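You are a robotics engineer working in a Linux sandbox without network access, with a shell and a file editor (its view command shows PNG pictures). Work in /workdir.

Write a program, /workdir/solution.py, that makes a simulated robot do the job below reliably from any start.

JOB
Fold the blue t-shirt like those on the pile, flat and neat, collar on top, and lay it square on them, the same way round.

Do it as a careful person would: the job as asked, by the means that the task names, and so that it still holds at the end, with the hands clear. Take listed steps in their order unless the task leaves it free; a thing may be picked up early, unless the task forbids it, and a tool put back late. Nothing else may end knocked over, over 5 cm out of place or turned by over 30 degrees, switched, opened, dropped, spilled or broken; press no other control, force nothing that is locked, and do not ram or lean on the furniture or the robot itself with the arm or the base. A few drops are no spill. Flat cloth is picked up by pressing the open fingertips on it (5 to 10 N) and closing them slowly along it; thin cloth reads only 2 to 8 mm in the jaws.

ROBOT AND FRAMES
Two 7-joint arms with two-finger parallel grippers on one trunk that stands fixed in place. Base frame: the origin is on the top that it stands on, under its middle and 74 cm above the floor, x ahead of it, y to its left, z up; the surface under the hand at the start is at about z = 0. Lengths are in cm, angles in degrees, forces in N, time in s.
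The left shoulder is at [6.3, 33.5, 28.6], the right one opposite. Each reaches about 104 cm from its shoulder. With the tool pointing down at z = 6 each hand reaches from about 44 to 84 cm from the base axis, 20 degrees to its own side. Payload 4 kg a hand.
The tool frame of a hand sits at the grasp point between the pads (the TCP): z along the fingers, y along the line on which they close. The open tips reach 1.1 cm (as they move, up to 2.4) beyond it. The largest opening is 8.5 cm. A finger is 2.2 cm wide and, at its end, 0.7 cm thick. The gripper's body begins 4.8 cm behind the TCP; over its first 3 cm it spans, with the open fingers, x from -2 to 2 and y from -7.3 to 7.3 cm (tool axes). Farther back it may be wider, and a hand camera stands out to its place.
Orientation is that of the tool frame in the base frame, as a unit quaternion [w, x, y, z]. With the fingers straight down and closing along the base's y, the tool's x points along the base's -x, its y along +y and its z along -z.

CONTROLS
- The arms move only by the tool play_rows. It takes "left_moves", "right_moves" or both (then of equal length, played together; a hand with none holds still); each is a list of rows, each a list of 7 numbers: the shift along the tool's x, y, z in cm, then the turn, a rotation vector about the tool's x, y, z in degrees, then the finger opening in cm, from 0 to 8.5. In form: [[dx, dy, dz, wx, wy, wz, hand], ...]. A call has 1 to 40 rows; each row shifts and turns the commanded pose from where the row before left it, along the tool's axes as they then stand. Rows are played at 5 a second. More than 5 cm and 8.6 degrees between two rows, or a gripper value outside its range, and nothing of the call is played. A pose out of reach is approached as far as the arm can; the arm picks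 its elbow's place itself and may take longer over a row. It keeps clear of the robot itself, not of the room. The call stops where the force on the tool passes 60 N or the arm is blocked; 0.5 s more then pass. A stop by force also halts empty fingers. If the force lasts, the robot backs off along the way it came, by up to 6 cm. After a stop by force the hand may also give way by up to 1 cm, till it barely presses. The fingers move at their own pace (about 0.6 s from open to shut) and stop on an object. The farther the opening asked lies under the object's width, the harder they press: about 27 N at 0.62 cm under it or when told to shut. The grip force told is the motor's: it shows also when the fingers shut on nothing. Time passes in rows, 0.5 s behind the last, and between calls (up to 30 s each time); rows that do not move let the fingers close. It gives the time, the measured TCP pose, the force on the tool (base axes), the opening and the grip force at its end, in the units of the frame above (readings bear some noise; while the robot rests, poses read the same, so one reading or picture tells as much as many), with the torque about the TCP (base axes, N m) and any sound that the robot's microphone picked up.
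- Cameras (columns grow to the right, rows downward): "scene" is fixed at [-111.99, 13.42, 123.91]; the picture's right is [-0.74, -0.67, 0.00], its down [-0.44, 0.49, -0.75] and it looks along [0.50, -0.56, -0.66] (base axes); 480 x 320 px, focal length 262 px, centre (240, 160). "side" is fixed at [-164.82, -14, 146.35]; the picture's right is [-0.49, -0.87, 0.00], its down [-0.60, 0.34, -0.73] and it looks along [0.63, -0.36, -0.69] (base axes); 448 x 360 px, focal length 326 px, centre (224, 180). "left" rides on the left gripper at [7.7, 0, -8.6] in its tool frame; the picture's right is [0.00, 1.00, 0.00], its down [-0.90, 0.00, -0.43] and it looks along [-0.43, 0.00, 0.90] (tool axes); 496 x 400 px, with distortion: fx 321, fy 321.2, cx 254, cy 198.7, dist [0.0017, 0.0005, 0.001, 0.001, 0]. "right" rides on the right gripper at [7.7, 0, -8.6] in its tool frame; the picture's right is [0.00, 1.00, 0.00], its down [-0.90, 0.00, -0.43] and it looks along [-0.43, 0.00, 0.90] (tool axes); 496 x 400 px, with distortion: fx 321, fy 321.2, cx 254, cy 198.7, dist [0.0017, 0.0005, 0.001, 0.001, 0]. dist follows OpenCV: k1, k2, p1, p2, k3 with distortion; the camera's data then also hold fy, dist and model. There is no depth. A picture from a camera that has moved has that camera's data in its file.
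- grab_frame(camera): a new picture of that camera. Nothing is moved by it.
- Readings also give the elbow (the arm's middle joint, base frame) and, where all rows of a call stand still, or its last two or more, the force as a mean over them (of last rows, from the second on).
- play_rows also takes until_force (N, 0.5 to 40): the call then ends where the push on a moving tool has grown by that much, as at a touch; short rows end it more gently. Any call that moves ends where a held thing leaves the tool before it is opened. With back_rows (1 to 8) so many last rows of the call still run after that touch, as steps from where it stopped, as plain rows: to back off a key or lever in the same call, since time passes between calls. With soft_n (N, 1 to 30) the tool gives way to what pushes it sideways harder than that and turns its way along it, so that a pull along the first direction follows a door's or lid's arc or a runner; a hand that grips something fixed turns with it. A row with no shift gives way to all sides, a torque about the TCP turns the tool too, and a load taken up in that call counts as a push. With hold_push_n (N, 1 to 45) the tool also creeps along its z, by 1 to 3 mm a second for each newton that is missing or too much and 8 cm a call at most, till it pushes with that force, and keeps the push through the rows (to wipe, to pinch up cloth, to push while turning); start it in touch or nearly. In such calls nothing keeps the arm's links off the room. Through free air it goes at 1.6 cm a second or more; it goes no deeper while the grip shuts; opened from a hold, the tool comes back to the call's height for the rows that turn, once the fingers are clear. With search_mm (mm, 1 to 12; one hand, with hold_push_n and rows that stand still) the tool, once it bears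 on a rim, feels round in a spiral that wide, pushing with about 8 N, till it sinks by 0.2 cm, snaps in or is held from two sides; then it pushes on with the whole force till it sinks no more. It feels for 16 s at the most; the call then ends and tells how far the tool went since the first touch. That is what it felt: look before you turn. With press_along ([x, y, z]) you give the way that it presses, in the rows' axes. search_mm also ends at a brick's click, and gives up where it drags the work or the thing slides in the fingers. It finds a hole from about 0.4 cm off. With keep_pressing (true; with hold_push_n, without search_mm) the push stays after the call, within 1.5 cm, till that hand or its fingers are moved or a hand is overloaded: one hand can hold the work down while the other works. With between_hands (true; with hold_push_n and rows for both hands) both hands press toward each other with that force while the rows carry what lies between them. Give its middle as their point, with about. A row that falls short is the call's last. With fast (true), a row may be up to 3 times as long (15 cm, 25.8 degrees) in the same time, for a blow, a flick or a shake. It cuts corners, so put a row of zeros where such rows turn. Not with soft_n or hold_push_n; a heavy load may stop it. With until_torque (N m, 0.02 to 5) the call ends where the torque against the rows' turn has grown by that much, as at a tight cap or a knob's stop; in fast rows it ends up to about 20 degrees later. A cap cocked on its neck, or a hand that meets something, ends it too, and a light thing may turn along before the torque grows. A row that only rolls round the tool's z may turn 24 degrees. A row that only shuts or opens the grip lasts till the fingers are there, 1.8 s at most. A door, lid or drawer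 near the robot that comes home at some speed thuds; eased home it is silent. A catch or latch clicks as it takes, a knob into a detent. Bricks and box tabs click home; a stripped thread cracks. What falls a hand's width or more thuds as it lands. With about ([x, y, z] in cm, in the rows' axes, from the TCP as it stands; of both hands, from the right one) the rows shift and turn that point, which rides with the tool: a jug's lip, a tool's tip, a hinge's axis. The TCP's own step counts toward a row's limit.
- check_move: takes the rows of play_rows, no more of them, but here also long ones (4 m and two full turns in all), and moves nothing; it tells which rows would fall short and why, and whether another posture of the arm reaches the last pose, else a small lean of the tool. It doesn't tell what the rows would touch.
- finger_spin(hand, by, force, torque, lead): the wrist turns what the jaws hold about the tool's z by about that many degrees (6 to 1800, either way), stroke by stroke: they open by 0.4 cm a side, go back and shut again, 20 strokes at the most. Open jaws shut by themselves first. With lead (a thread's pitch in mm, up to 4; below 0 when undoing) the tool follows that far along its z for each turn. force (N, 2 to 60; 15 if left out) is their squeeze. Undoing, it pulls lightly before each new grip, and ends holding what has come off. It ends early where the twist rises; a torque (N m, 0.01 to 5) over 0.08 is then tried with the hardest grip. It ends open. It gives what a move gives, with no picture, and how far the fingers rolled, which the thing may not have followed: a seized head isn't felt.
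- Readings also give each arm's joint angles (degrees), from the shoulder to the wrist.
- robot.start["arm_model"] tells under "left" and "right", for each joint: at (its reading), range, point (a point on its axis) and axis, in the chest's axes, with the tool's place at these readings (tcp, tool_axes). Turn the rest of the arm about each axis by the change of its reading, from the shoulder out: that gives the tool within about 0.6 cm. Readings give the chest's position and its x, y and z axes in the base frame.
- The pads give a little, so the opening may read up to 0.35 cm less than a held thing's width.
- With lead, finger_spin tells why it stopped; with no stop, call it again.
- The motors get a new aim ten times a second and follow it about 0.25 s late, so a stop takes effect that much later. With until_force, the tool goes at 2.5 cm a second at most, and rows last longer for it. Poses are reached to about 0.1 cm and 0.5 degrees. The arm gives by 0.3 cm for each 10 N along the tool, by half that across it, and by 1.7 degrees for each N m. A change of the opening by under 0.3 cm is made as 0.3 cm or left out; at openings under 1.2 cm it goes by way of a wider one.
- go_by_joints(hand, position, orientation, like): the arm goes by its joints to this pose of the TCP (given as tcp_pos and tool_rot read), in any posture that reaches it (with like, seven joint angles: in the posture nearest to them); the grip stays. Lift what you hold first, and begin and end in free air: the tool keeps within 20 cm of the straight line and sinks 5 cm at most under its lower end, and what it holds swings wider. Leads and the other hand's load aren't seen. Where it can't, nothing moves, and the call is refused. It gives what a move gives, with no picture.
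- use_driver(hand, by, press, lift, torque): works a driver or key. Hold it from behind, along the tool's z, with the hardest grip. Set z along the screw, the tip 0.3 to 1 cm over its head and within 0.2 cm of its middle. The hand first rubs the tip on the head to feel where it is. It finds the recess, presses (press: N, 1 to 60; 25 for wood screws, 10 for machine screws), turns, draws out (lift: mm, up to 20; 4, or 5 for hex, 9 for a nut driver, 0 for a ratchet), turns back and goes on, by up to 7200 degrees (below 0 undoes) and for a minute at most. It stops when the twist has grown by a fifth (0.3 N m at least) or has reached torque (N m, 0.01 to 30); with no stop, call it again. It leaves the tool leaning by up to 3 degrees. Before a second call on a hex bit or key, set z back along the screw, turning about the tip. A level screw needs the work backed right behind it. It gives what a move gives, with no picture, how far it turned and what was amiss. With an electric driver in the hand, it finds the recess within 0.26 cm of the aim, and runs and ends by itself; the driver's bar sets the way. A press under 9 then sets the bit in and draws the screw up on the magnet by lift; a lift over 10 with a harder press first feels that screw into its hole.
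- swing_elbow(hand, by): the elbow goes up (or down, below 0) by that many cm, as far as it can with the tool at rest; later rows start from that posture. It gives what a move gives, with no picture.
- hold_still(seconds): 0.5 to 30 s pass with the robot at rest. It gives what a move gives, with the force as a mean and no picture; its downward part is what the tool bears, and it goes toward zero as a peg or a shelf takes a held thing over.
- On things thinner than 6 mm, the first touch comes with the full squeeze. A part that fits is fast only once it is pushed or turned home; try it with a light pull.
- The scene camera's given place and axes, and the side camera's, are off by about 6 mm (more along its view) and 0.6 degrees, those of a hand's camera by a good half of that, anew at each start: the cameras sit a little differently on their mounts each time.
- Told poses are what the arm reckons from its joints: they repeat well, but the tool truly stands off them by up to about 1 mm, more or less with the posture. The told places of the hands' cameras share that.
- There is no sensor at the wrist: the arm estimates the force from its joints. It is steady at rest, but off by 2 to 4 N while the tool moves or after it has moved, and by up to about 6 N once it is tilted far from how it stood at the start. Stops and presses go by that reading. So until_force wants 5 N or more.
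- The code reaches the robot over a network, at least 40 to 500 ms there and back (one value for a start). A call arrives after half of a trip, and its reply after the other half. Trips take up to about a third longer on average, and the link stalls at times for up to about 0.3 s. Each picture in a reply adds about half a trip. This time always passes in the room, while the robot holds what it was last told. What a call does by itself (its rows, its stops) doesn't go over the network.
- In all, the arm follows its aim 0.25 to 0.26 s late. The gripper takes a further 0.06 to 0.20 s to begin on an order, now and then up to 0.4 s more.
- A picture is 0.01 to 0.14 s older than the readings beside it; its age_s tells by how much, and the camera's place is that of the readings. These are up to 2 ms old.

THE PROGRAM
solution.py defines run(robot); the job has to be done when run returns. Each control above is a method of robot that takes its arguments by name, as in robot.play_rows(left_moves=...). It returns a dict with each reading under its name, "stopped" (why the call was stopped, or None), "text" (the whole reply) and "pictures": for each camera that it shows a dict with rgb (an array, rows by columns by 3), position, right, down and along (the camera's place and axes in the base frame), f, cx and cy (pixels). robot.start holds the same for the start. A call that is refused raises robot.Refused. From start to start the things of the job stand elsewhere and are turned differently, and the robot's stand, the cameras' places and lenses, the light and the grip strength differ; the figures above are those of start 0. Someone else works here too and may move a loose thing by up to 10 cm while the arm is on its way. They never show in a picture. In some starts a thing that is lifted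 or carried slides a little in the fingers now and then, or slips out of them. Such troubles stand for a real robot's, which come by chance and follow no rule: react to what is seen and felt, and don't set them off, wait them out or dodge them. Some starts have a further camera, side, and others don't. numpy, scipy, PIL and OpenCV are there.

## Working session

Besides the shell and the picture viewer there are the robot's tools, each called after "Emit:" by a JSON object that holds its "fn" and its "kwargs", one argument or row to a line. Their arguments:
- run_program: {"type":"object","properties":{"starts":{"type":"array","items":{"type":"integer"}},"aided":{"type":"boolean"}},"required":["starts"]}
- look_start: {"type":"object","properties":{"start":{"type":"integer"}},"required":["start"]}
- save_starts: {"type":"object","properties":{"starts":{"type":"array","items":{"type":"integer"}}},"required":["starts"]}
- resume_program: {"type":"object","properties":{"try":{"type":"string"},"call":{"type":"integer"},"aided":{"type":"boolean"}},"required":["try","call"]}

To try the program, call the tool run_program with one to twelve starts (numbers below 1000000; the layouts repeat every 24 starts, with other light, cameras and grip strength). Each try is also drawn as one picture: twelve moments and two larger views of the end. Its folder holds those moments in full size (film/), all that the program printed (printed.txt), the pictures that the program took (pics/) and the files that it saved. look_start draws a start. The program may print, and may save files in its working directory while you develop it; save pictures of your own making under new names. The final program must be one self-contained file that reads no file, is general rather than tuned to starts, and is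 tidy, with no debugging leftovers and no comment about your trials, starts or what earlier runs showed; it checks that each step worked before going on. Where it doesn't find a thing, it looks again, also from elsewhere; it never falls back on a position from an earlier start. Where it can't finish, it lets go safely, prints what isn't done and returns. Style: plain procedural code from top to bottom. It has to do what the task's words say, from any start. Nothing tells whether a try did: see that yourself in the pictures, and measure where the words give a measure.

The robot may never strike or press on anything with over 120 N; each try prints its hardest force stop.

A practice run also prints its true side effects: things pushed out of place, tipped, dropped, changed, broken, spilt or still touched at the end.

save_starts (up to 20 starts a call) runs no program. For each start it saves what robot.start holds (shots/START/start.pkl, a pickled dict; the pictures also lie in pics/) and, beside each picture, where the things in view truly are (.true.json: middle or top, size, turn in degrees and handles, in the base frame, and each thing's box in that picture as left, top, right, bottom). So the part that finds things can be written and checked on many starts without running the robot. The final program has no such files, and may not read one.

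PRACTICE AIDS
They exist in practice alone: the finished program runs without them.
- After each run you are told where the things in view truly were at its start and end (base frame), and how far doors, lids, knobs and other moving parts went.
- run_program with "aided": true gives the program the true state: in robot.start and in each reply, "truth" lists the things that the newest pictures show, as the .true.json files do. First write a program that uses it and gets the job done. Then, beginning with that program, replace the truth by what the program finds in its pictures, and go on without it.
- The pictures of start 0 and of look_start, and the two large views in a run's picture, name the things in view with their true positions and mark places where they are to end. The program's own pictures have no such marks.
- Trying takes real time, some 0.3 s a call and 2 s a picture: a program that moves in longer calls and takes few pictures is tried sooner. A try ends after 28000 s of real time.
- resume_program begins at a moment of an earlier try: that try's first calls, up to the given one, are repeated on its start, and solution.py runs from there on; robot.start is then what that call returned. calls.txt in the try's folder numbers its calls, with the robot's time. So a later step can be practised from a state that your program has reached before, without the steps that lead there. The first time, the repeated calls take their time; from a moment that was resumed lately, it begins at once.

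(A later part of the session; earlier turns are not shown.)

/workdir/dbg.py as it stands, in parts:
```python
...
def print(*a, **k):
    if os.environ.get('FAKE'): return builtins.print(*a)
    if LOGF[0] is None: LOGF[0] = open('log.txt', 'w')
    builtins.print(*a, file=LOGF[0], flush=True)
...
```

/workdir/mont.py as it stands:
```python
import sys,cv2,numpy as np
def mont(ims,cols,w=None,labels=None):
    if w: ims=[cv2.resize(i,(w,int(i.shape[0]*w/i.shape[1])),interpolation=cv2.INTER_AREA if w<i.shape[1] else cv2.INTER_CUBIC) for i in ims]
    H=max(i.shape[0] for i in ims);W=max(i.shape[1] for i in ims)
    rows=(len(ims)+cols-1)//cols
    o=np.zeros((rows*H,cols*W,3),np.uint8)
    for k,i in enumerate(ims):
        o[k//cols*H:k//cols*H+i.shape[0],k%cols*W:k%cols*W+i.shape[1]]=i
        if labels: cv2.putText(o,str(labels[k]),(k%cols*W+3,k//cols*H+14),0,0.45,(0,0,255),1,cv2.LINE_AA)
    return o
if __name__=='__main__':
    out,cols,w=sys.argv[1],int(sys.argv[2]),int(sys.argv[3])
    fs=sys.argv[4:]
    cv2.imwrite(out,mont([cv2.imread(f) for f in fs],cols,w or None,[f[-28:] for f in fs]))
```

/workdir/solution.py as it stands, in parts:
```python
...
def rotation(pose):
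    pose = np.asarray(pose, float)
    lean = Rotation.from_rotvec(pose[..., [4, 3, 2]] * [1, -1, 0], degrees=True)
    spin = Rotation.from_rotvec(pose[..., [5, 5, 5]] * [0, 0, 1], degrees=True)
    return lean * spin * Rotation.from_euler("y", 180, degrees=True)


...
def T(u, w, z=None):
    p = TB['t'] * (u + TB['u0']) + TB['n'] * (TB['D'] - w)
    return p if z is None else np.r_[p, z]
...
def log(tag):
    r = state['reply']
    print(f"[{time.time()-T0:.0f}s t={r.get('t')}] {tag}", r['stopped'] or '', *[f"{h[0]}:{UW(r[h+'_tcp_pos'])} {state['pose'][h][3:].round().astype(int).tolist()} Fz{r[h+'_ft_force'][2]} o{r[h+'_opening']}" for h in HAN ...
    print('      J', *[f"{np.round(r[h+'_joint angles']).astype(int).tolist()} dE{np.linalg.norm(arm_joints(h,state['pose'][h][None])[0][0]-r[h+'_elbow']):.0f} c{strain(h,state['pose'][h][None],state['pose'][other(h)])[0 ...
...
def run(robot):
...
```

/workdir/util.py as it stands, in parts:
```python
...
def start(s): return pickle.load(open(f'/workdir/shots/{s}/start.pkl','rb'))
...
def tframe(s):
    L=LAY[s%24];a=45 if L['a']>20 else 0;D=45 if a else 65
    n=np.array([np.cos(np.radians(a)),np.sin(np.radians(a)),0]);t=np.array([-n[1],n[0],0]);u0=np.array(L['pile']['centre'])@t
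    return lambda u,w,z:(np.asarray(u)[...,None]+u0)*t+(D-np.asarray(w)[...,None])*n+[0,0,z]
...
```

View /workdir/runs/023_start0/film.png

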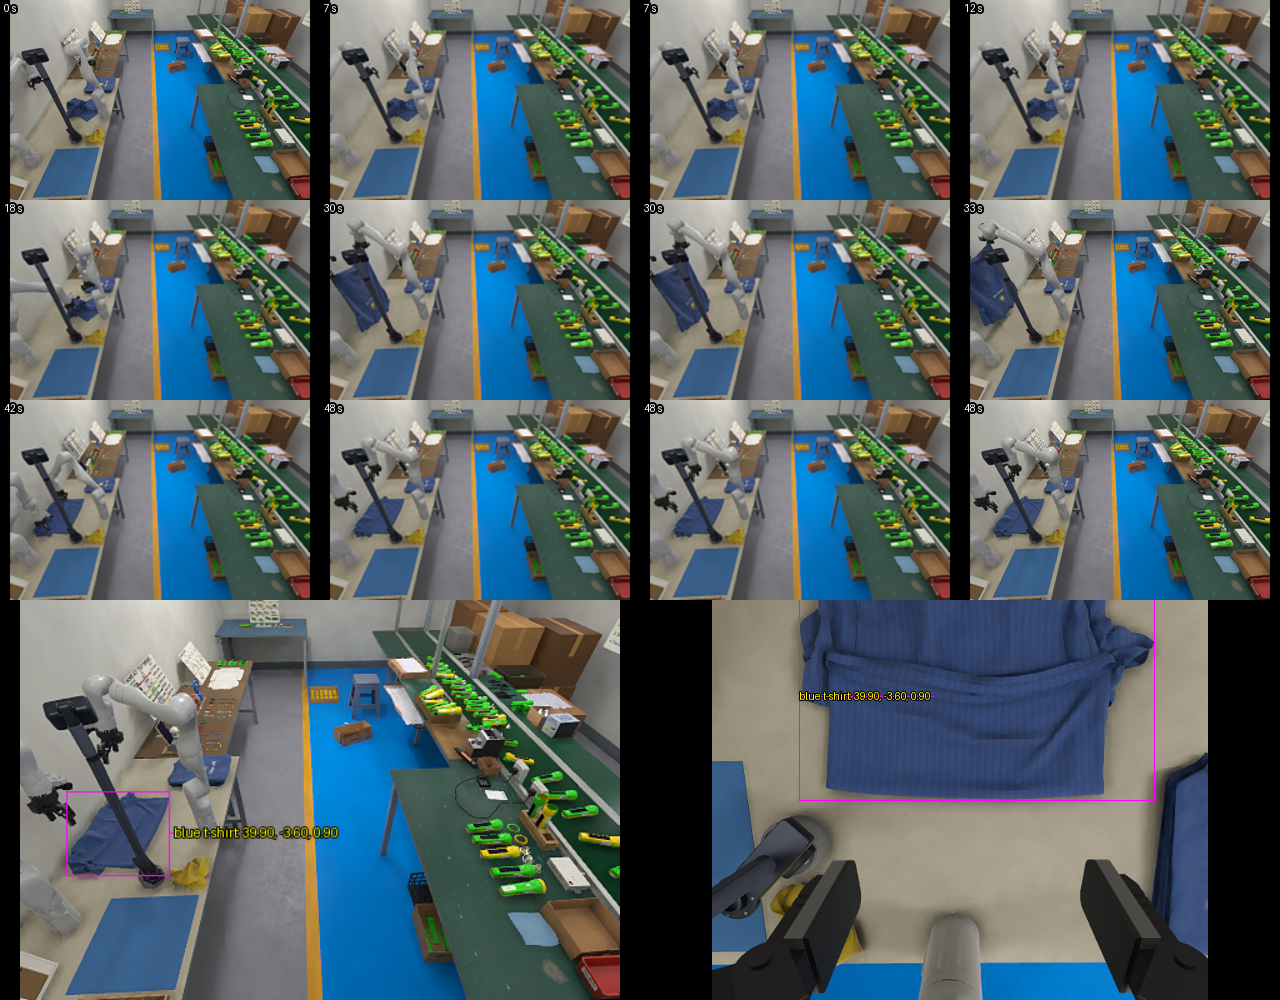

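```bash
cd /workdir && cat runs/023_start0/printed.txt | cut -c1-600; python3 - <<'E'
from util import *
import glob
ims=[];names=[]
for s in (0,5,11,13,18,8):
    cam=pickle.load(open(f'runs/023_start{s}/cam07.pkl','rb'))[0]
    ims.append(np.ascontiguousarray(cam['rgb'][...,::-1]));names.append(str(s))
cv2.imwrite('v/a.png',mont(ims,3,None,names))
E
```

```text
EXC TypeError("unsupported operand type(s) for +: 'NoneType' and 'int'")
```

View /workdir/v/a.png

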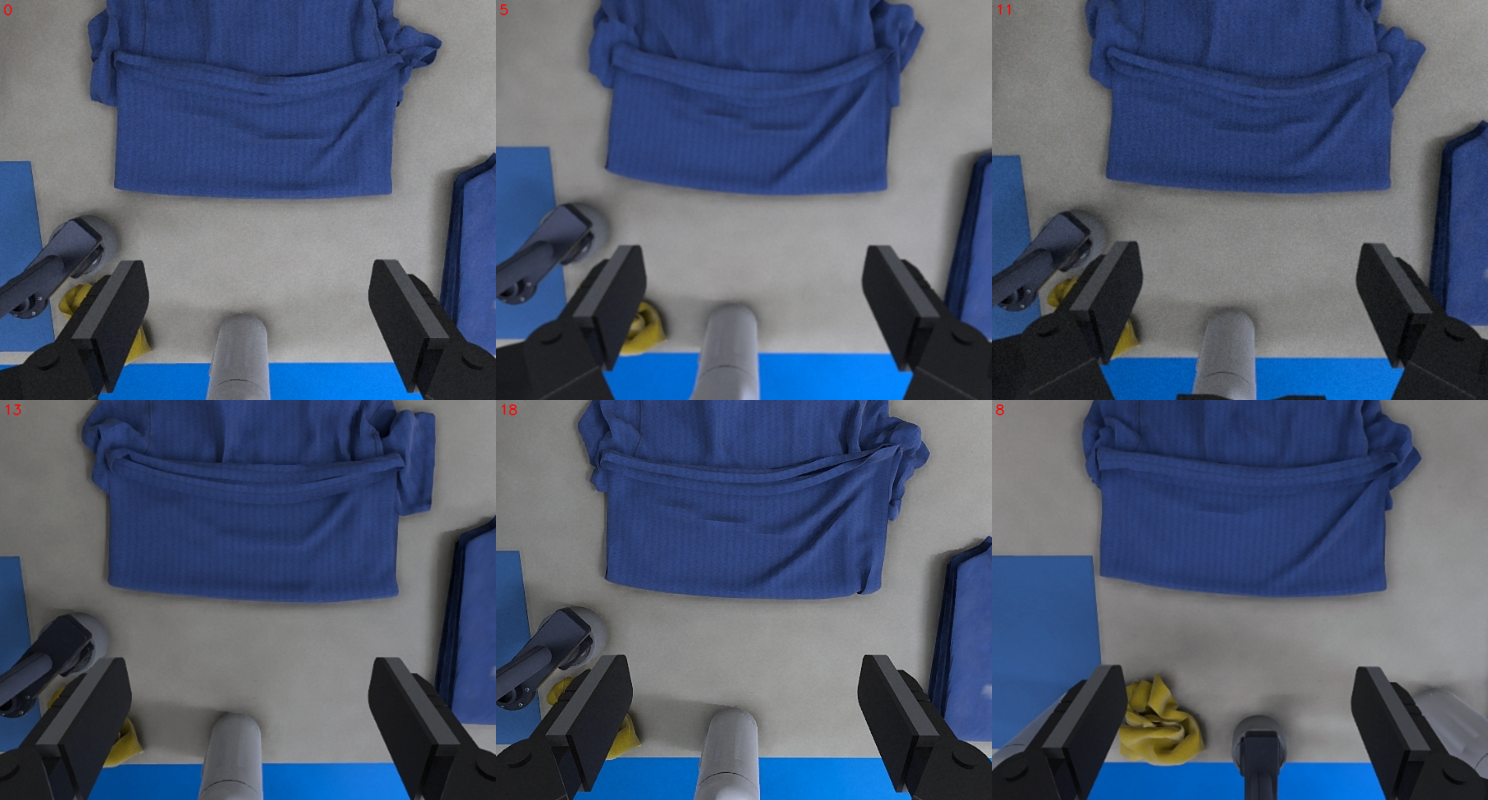

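```bash
cd /workdir && tail -36 runs/023_start19/log.txt | head -18 | cut -c1-220; grep ' R ' runs/023_start19/log.txt; tail -26 runs/023_start0/log.txt | grep ' J'; cat dry.py fake.py lay.py; python3 lay.py
```

```text
      J [108, -12, 4, 69, 70, 116, 23] dE1 c31 [25, 7, -19, 52, 40, 74, -47] dE2 c0
[305s t=35.4] wait  l:[69.3, 13.5, 71.2] [60, 0, 91] Fz-1.2 o0.28 r:[29.3, 13.4, 71.2] [60, 0, 170] Fz0.6 o0.37
      J [108, -12, 4, 69, 70, 116, 23] dE1 c32 [25, 7, -19, 52, 40, 74, -46] dE2 c0
   own [[25.4, 11.7, 71.8], [69.9, 10.9, 68.4], [74.6, 9.7, 17.7], [23.5, 6.7, 17.8]] neck [47.7, 9.7, 6.6] open 0.12 top 72.6
[346s t=39.5] play  l:[68.7, 13.4, 57.4] [30, 0, 92] Fz-1.3 o0.28 r:[28.7, 13.3, 57.5] [30, 0, 171] Fz0.2 o0.37
      J [101, -13, 22, 75, 36, 108, 23] dE6 c0 [17, 20, -24, 41, 26, 94, -39] dE4 c0
[354s t=40.5] elbow  l:[68.7, 13.4, 57.4] [30, 0, 92] Fz-1.4 o0.28 r:[28.7, 13.3, 57.5] [30, 0, 171] Fz0.2 o0.37 left hand out of reach, approached as far as the arm can: row 1
      J [101, -13, 22, 75, 36, 108, 23] dE6 c0 [17, 20, -24, 41, 26, 94, -39] dE4 c0
[423s t=46.0] play  l:[67.8, 16.0, 4.0] [0, 0, 91] Fz-0.1 o0.28 r:[28.0, 16.2, 3.8] [0, 0, 170] Fz0.9 o0.39
      J [70, 34, 37, 134, -50, 26, 98] dE10 c0 [10, 48, -14, 88, 14, 46, -40] dE5 c0
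[456s t=49.4] play  l:[67.7, 12.0, 14.2] [0, 0, 91] Fz0.3 o2.97 r:[28.0, 12.1, 14.0] [0, 0, 170] Fz0.5 o2.99
      J [81, 21, 59, 127, -25, 44, 83] dE11 c0 [12, 44, -15, 74, 11, 64, -38] dE5 c0
[460s t=53.4] play stopped in row 6 (left hand): the arm was blocked (upper arm on something outside); the commanded pose is now the measured one l:[76.8, 23.3, 36.1] [1, 1, 116] Fz0.4 o8.51 r:[47.1, 31.2, 43.6] [11, 10,
      J [103, -17, 28, 108, 9, 86, -12] dE8 c0 [4, -9, -25, 92, -7, 82, 12] dE3 c0
Traceback (most recent call last):
  File "solution.py", line 705, in g
    try: f(robot)
         ~^^^^^^^
# kinematic dry run with perception replaced by the truth: dry.py [-v] N...
import os,sys;os.environ['FAKE']='1'
import numpy as np,solution as S,fake,time
from util import *
V='-v' in sys.argv
if not V:
    S.log=lambda tag:None
    S.show=lambda tag,*a:print('*',tag,*(a if tag in('centre','offset','final grasps','grasps') else ''),end=' ')
S.keep=lambda c:None
for n in [int(a) for a in sys.argv[1:] if a!='-v']:
    print('\n=====',n,'AB'[int(LAY[n%24]['a']>20)]);S.TB.clear();S.state.clear();f=fake.Fake(n);t0=time.time()
    tr=f.start['truth'];sh=[t for t in tr if t['name']=='blue t-shirt'][0];P=LAY[n%24]['pile'];c=np.array(P['centre'][:2]);d=-S.direction(P['yaw']+90)
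    A,B=[np.array(q[:2]) for q in sh['own_corners'][:2]]
    S.find_prints=lambda v:[((c+1.5*d,d),np.ones(1))]
    S.pile_in=lambda *a:{'frame':(c-17.4*d,d),'sun':c+1.5*d,'width':27.2,'length':35.1}
    e=S.unit(B-A);m=-S.left_of(e)
    K=[{'tip':A,'back':e,'ahead':m,'flaw':.3},{'tip':B,'back':-e,'ahead':m,'flaw':.3}]
    S.corners_in=lambda *a:K
    S.unfolded_cloth=lambda v:[np.linalg.norm(v['xy']-sh['centre'][:2],axis=-1)<10]
    def shape(l,r):
        return np.array([(x,36) for x in np.arange(-r,l,.25)]+[(x,y) for x in(l,-r) for y in np.arange(5,36,.25)]+[(x,max(0,abs(x)-7)*.4) for x in np.arange(-r,l,.25)])
    def bf(fr):
        S.overview(S.place(fr,0,20),.6);S.outline=lambda *a:(np.array([S.place(fr,*p) for p in shape(23.3,14)]),np.ones(len(shape(23.3,14)),bool))
        return fr,shape(23.3,23.3),np.array([[-25.,12]])
    def ff(near,z):
        S.overview(near,z);d=-S.state['wall'][0];return (near-18*d,d),shape(14,14)
    S.back_frame=bf;S.front_frame=ff
    pr=f.play_rows
    def play(**k):
        if 'until_force' in k:
            k.pop('until_force')
            for h in k: k[h]=k[h][:16]
        return pr(**k)
    f.play_rows=play
    S.run(f);print('sim t',round(f.t),'cpu',round(time.time()-t0))
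# kinematic stand-in for the robot: checks rows and prints strains
import sys,json,numpy as np,importlib
from util import *
from scipy.spatial.transform import Rotation as R
class Fake:
    class Refused(Exception): pass
    def __init__(s,n):
        s.start=start(n);tr=[]
        for c in ('scene','side','left','right'):
            try: tr+=json.load(open(f'shots/{n}/pics/000_{c}.true.json'))['things']
            except Exception: pass
        s.start['truth']=tr;s.r=dict(s.start);s.t=0
    def play_rows(s,fast=False,**k):
        r=dict(s.r);n=0
        for h in ('left','right'):
            rows=k.get(h+'_moves')
            if not rows: continue
            n=len(rows);assert n<=40
            p=np.array(r[h+'_tcp_pos'],float);q=R.from_quat(np.roll(r[h+'_tool_rot'],-1))
            for x in rows:
                m=3 if fast else 1
                assert np.linalg.norm(x[:3])<=5*m and np.linalg.norm(x[3:6])<=8.6*m and 0<=x[6]<=8.5,x
                p=p+q.apply(x[:3]);q=q*R.from_rotvec(x[3:6],degrees=True)
            r[h+'_tcp_pos']=p.tolist();r[h+'_tool_rot']=np.roll(q.as_quat(),1).tolist();r[h+'_opening']=max(.36,x[6])
            import solution as S;r[h+'_elbow']=S.arm_joints(h,S.state['pose'][h][None])[0][0].tolist()
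        s.t+=n*.2+.7;r['t']=round(s.t,1);s.r=r;return r
    def go_by_joints(s,hand,like,**k): s.r=dict(s.r);s.r[hand+'_joint angles']=like;return s.r
    def swing_elbow(s,**k): return s.r
    def hold_still(s,seconds): s.t+=seconds;return s.r
    def grab_frame(s,camera):
        if camera not in s.start['pictures']: raise s.Refused()
        return {'pictures':s.start['pictures']}
if __name__=='__main__':
    import solution
    for n in sys.argv[1:]:
        print('=====',n);solution.TB.clear();solution.run(Fake(int(n)))
from util import *
for s in range(24):
    L=LAY[s];a=45 if L['a']>20 else 0;D=45 if a else 65
    n=np.array([np.cos(np.radians(a)),np.sin(np.radians(a)),0]);t=np.array([-n[1],n[0],0]);c=np.array(L['pile']['centre']);u0=c@t
    UW=lambda p:(round(np.array(p)@t-u0),round(D-np.array(p)@n))
    yaw=L['pile']['yaw'] if 'yaw' in L['pile'] else None
    pw=UW(c)[1];l=UW([6.3,33.5,0])
    print(s,'AB'[a>0],'pile w',pw,'R',UW([6.3,-33.5,0]),'pole',UW([0,0,0]),'L',l,'Lreach',round(np.linalg.norm([l[0]-12,l[1]-pw-17,22])),{k:v for k,v in L['pile'].items() if k not in('centre','box','name')} if s<2 else '')
0 B pile w 48 R (51, 64) pole (79, 45) L (98, 17) Lreach 101 {'size': [28.6, 37.2, 2.0], 'yaw': -44.0, 'tilt': 0, 'foot_top_z': [2.0, 3.9]}
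1 A pile w 45 R (24, 59) pole (58, 65) L (91, 59) Lreach 82 {'size': [28.6, 37.2, 2.0], 'yaw': -93.0, 'tilt': 0, 'foot_top_z': [2.0, 3.9]}
2 B pile w 49 R (55, 64) pole (83, 45) L (102, 17) Lreach 105 
3 A pile w 48 R (25, 59) pole (59, 65) L (92, 59) Lreach 83 
4 B pile w 47 R (56, 64) pole (84, 45) L (103, 17) Lreach 105 
5 B pile w 47 R (55, 64) pole (83, 45) L (102, 17) Lreach 104 
6 B pile w 48 R (51, 64) pole (79, 45) L (98, 17) Lreach 101 
7 B pile w 50 R (30, 64) pole (58, 45) L (78, 17) Lreach 86 
8 A pile w 49 R (26, 59) pole (59, 65) L (92, 59) Lreach 83 
9 B pile w 47 R (55, 64) pole (84, 45) L (103, 17) Lreach 105 
10 A pile w 47 R (26, 59) pole (59, 65) L (93, 59) Lreach 84 
11 B pile w 43 R (51, 64) pole (79, 45) L (98, 17) Lreach 99 
12 B pile w 48 R (51, 64) pole (79, 45) L (98, 17) Lreach 101 
13 B pile w 42 R (51, 64) pole (79, 45) L (98, 17) Lreach 98 
14 B pile w 47 R (50, 64) pole (79, 45) L (98, 17) Lreach 100 
15 A pile w 42 R (26, 59) pole (59, 65) L (92, 59) Lreach 83 
16 B pile w 40 R (50, 64) pole (78, 45) L (98, 17) Lreach 97 
17 A pile w 47 R (25, 59) pole (59, 65) L (92, 59) Lreach 83 
18 B pile w 47 R (50, 64) pole (78, 45) L (98, 17) Lreach 100 
19 B pile w 44 R (50, 64) pole (78, 45) L (98, 17) Lreach 99 
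20 A pile w 48 R (26, 59) pole (60, 65) L (93, 59) Lreach 84 
21 A pile w 48 R (25, 59) pole (59, 65) L (92, 59) Lreach 83 
22 B pile w 48 R (51, 64) pole (79, 45) L (98, 17) Lreach 101 
23 B pile w 48 R (51, 64) pole (79, 45) L (98, 17) Lreach 101 
```

```bash
cd /workdir && head -c 1500 runs/023_start19/calls.txt; echo; tail -5 runs/023_start19/calls.txt | cut -c1-400; python3 -c "
from util import *
s=start(0);print(s.keys());print(s['arm_model'])"
```

```text
1 2.6 s play_rows
2 2.7 s grab_frame
3 3.0 s grab_frame
4 6.0 s play_rows
5 6.1 s grab_frame
6 8.1 s play_rows
7 12.4 s play_rows
8 13.5 s play_rows
9 15.2 s play_rows
10 15.3 s grab_frame
11 18.2 s play_rows
12 18.4 s grab_frame
13 18.7 s grab_frame
14 22.4 s play_rows
15 23.7 s hold_still
16 31.4 s play_rows
17 32.5 s swing_elbow
18 34.1 s play_rows
19 35.4 s hold_still
20 35.6 s grab_frame
21 39.5 s play_rows
22 40.5 s swing_elbow
23 46.0 s play_rows
24 49.4 s play_rows
25 53.4 s play_rows

21 39.5 s play_rows
22 40.5 s swing_elbow
23 46.0 s play_rows
24 49.4 s play_rows
25 53.4 s play_rows
dict_keys(['stopped', 'text', 't', 'left_tcp_pos', 'left_tool_rot', 'left_ft_force', 'left_ft_torque', 'left_opening', 'left_grip_force', 'left_joint angles', 'left_elbow', 'right_tcp_pos', 'right_tool_rot', 'right_ft_force', 'right_ft_torque', 'right_opening', 'right_grip_force', 'right_joint angles', 'right_elbow', 'chest position', 'chest axes', 'pictures', 'arm_model'])
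{'left': {'at': [32.81, 42.8, -8.58, 44.91, 5.84, 92.58, 141.11], 'range': [[-175.0, 175.0], [-126.0, 126.0], [-175.0, 175.0], [2.0, 145.0], [-175.0, 175.0], [-117.0, 117.0], [-175.0, 175.0]], 'point': [[6.0, 33.0, -12.83], [6.29, 33.45, 0.0], [18.65, 26.24, 15.44], [30.27, 18.0, 30.94], [46.08, 4.45, 31.95], [54.31, -2.21, 32.42], [54.3, -2.22, 15.68]], 'axis': [[0.0, 0.0, -1.0], [0.5418, 0.8405, 0.0], [0.5711, -0.3682, 0.7337], [0.6278, 0.7717, -0.1014], [0.7778, -0.6268, 0.0452], [0.6275, 0.7786, 0.0002], [0.0002, 0.0001, -1.0]], 'slides': [False, False, False, False, False, False, False], 'tcp': [54.3, -2.22, 1.47], 'tool_axes': [[-1.0, -0.0005, -0.0002], [-0.0005, 1.0, 0.0001], [0.0002, 0.0001, -1.0]]}, 'right': {'at': [23.51, 12.61, 58.51, 92.47, -10.93, 80.96, -143.87], 'range': [[-175.0, 175.0], [-126.0, 126.0], [-175.0, 175.0], [2.0, 145.0], [-175.0, 175.0], [-117.0, 117.0], [-175.0, 175.0]], 'point': [[6.0, -33.0, -12.83], [6.21, -33.49, 0.0], [10.68, -32.25, 20.53], [15.24, -29.9, 40.95], [32.24, -41.51, 37.58], [40.7, -47.65, 35.92], [40.74, -47.64, 19.18]], 'axis': [[0.0, 0.0, 1.0], [-0.399, 0.917, 0.0], [-0.2002, -0.0871, -0.9759], [0.5547, 0.811, -0.1861], [-0.7982, 0.5818, 0.156], [0.5892, 0.808, 0.0011], [-0.0016, -0.0002, 1.0]], 'slides': [False, False, False, False, False, False, False], 'tcp': [40.76, -47.64, 4.97], 'tool_axes': [[-1.0, -0.0006, -0.0016], [-0.0006, 1.0, 0.0002], [0.0016, 0.0002, -1.0]]}}
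```

```bash
cd /workdir && cat > ik.py <<'E'
import numpy as np,re,glob,ast
from scipy.spatial.transform import Rotation as R
from util import *
import solution as S
def chain(m,q):
    Rm=np.eye(3);t=np.zeros(3);P=[];A=[]
    for p,a,d in zip(m['point'],m['axis'],np.radians(np.array(q)-m['at'])):
        p=Rm@p+t;a=Rm@a;P.append(p);A.append(a);r=R.from_rotvec(a*d).as_matrix();Rm=r@Rm;t=r@(t-p)+p
    return np.array(P),np.array(A),Rm@m['tcp']+t,Rm@np.array(m['tool_axes']).T
def jac(m,q):
    P,A,tcp,ax=chain(m,q);return np.vstack([np.cross(A,tcp-P).T/100,A.T]),tcp,ax,P
def follow(m,q,pose,W=np.ones(7),n=3):
    for _ in range(n):
        J,tcp,ax,_=jac(m,q);e=np.r_[(pose[:3]-[0,0,28.6]-tcp)/100,R.from_matrix(S.rotation(pose).as_matrix()@ax.T).as_rotvec()]
        q=q+np.degrees(W*(J.T@np.linalg.solve((J*W)@J.T+1e-5*np.eye(6),e)))
    return q
def entries(run):
    s=int(run.split('start')[1]);fr=tframe(s);L=open(run+'/log.txt').read().split('\n');out=[];on=False
    for a,b in zip(L,L[1:]):
        if a.startswith('   R ['): on=True
        if on and b.startswith('      J'):
            js=[ast.literal_eval(x) for x in re.findall(r'\[[^\]]*\]',b)];ps=re.findall(r'[lr]:(\[[^\]]*\]) (\[[^\]]*\])',a)
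            P=[np.r_[fr(*ast.literal_eval(p)),ast.literal_eval(o)] for p,o in ps]
            out.append((a.split()[2],P,[np.array(j,float) for j in js]))
    return s,out
if __name__=='__main__':
    import sys
    s,E=entries(sys.argv[1]);M=start(s)['arm_model']
    for (t0,p0,q0),(t1,p1,q1) in zip(E,E[1:]):
        for i,h in enumerate(('left','right')):
            if t1!='play' or np.abs(p1[i]-p0[i]).max()<5: continue
            q=q0[i]
            for p in np.linspace(p0[i],p1[i],30): q=follow(M[h],q,p)
            print(h,q0[i].astype(int),'true',q1[i].astype(int),'pred-true',(q-q1[i]).round().astype(int))
E
python3 ik.py runs/023_start19; python3 ik.py runs/023_start0
```

```text
right [-21  40   8  80  -6  60 -60] true [-21  46   8  84  -7  50 -59] pred-true [ 1  0 -1  0  0  0 -2]
right [-21  46   8  84  -7  50 -59] true [-20  40   9  80  -7  60 -60] pred-true [ 1  0  0  0  1  1 -1]
left [ 46  32  -4  46 -15 102 112] true [ 75  32  29  45 -29  96  78] pred-true [-11  -2 -27   1  16  -4  -7]
left [ 75  32  29  45 -29  96  78] true [104  27  36 106 -31  40  37] pred-true [0 0 0 1 0 0 0]
right [-20  40   9  80  -7  61 -60] true [-27   0  -7 137  -3  34  13] pred-true [-3 -1 -5  0  1 -1 -2]
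left [104  27  36 106 -31  40  37] true [ 90  43  16 108 -50  17  55] pred-true [ 0  0  0  0  1  0 -1]
right [-27   0  -7 137  -3  34  13] true [-17  32  -3 134   6  14   0] pred-true [ 1  1  0 -1  1  0 -2]
left [ 90  43  16 108 -50  17  55] true [118 -14  29  59  31 113  18] pred-true [13 -2  4  1  6  3 -5]
right [-17  32  -3 134   6  14   0] true [ 14   7 -17  51  20  89 -34] pred-true [-3  1 -7 -1  3  1 -3]
left [115 -13  28  59  30 112  18] true [108 -12   4  69  70 116  23] pred-true [ 4 -1  1  1  2  2 -1]
right [ 14   7 -17  51  20  89 -34] true [ 25   7 -19  52  40  74 -47] pred-true [ 1  1  0  0  1  0 -1]
left [108 -12   4  69  70 116  23] true [101 -13  22  75  36 108  23] pred-true [ 6 -2  2  0  2  2 -2]
right [ 25   7 -19  52  40  74 -46] true [ 17  20 -24  41  26  94 -39] pred-true [ 3  1  4 -3 -1  2  1]
left [101 -13  22  75  36 108  23] true [ 70  34  37 134 -50  26  98] pred-true [ -8  -3 -10   1   9  -5  -9]
right [ 17  20 -24  41  26  94 -39] true [ 10  48 -14  88  14  46 -40] pred-true [-2  2 -7  0  7  1 -6]
left [ 70  34  37 134 -50  26  98] true [ 81  21  59 127 -25  44  83] pred-true [-1 -1 -1  1  0  0  1]
right [ 10  48 -14  88  14  46 -40] true [ 12  44 -15  74  11  64 -38] pred-true [ 1  0  0  0  1  0 -2]
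left [ 81  21  59 127 -25  44  83] true [103 -17  28 108   9  86 -12] pred-true [ 7 -1  4  1  2  2 -4]
right [ 12  44 -15  74  11  64 -38] true [  4  -9 -25  92  -7  82  12] pred-true [-3  0 -4  0 -1  0 -1]
right [-25  38   8  83  -5  59 -56] true [-26  45   6  88  -6  48 -56] pred-true [ 1  1  1 -2 -1  1  1]
right [-26  45   6  88  -6  48 -56] true [-25  38   7  84  -5  59 -56] pred-true [-1  1  0 -2  0  1 -1]
left [ 41  33 -14  46  -9 101 110] true [ 66  27  12  50 -19  93  77] pred-true [-10   1 -20  -1  11  -2  -6]
left [ 66  27  12  50 -19  93  77] true [ 92  23  18 109 -15  35  20] pred-true [ 0  0  2  0 -3  0  3]
right [-25  38   7  83  -5  59 -56] true [-24   2 -14 135   0  33   5] pred-true [-5  1 -5 -1  0  0  0]
left [ 92  23  18 109 -15  35  20] true [ 87  44  13 100 -21  28  23] pred-true [ 0  1  0 -1  0  1  0]
right [-24   2 -14 135   0  33   5] true [-13  33  -6 131  12  16  -7] pred-true [-1  1  0 -1 -1  1  0]
left [ 87  44  13 100 -21  28  23] true [ 91 -12  15  60  22 109  22] pred-true [13 -1  9  0  3  1 -3]
right [-13  33  -6 132  12  16  -7] true [ 12   8 -22  50  22  90 -35] pred-true [-4  1 -5 -1  1  0  1]
left [ 91 -12  15  60  22 109  22] true [ 89 -12  -9  69  66 112  22] pred-true [2 0 2 0 0 0 0]
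right [ 12   8 -22  50  22  90 -35] true [ 22   7 -23  52  42  74 -46] pred-true [ 0  1  0  0 -1 -1  1]
left [ 89 -12  -9  69  65 112  22] true [ 84 -13  11  75  32 106  25] pred-true [ 2  1  2  0  1 -1  0]
right [ 22   8 -23  52  42  74 -46] true [ 17  21 -25  39  27  96 -38] pred-true [ 0  0  1  0  0 -1  1]
left [ 84 -13  11  75  32 106  25] true [ 61  31  25 135 -39  21  84] pred-true [ -7   0  -9  -2  14  -2 -14]
right [ 17  21 -25  39  27  96 -38] true [ 10  49 -17  87  17  46 -41] pred-true [-3  1 -5 -1  5  2 -3]
left [ 61  31  25 135 -39  21  84] true [ 69  16  42 128 -17  41  72] pred-true [ 0  1  1 -1 -1  1  1]
right [ 10  49 -17  87  17  46 -41] true [ 12  45 -18  74  14  64 -39] pred-true [-1  0 -1 -2  1  1  0]
left [ 69  16  42 128 -17  41  72] true [ 85 -16  14 106   4  90  -8] pred-true [ 6  0  5  0  1 -1 -1]
right [ 12  45 -18  74  14  64 -39] true [ -1 -11 -28  89 -10  87  17] pred-true [-5  0 -2  0 -1 -1  3]
```

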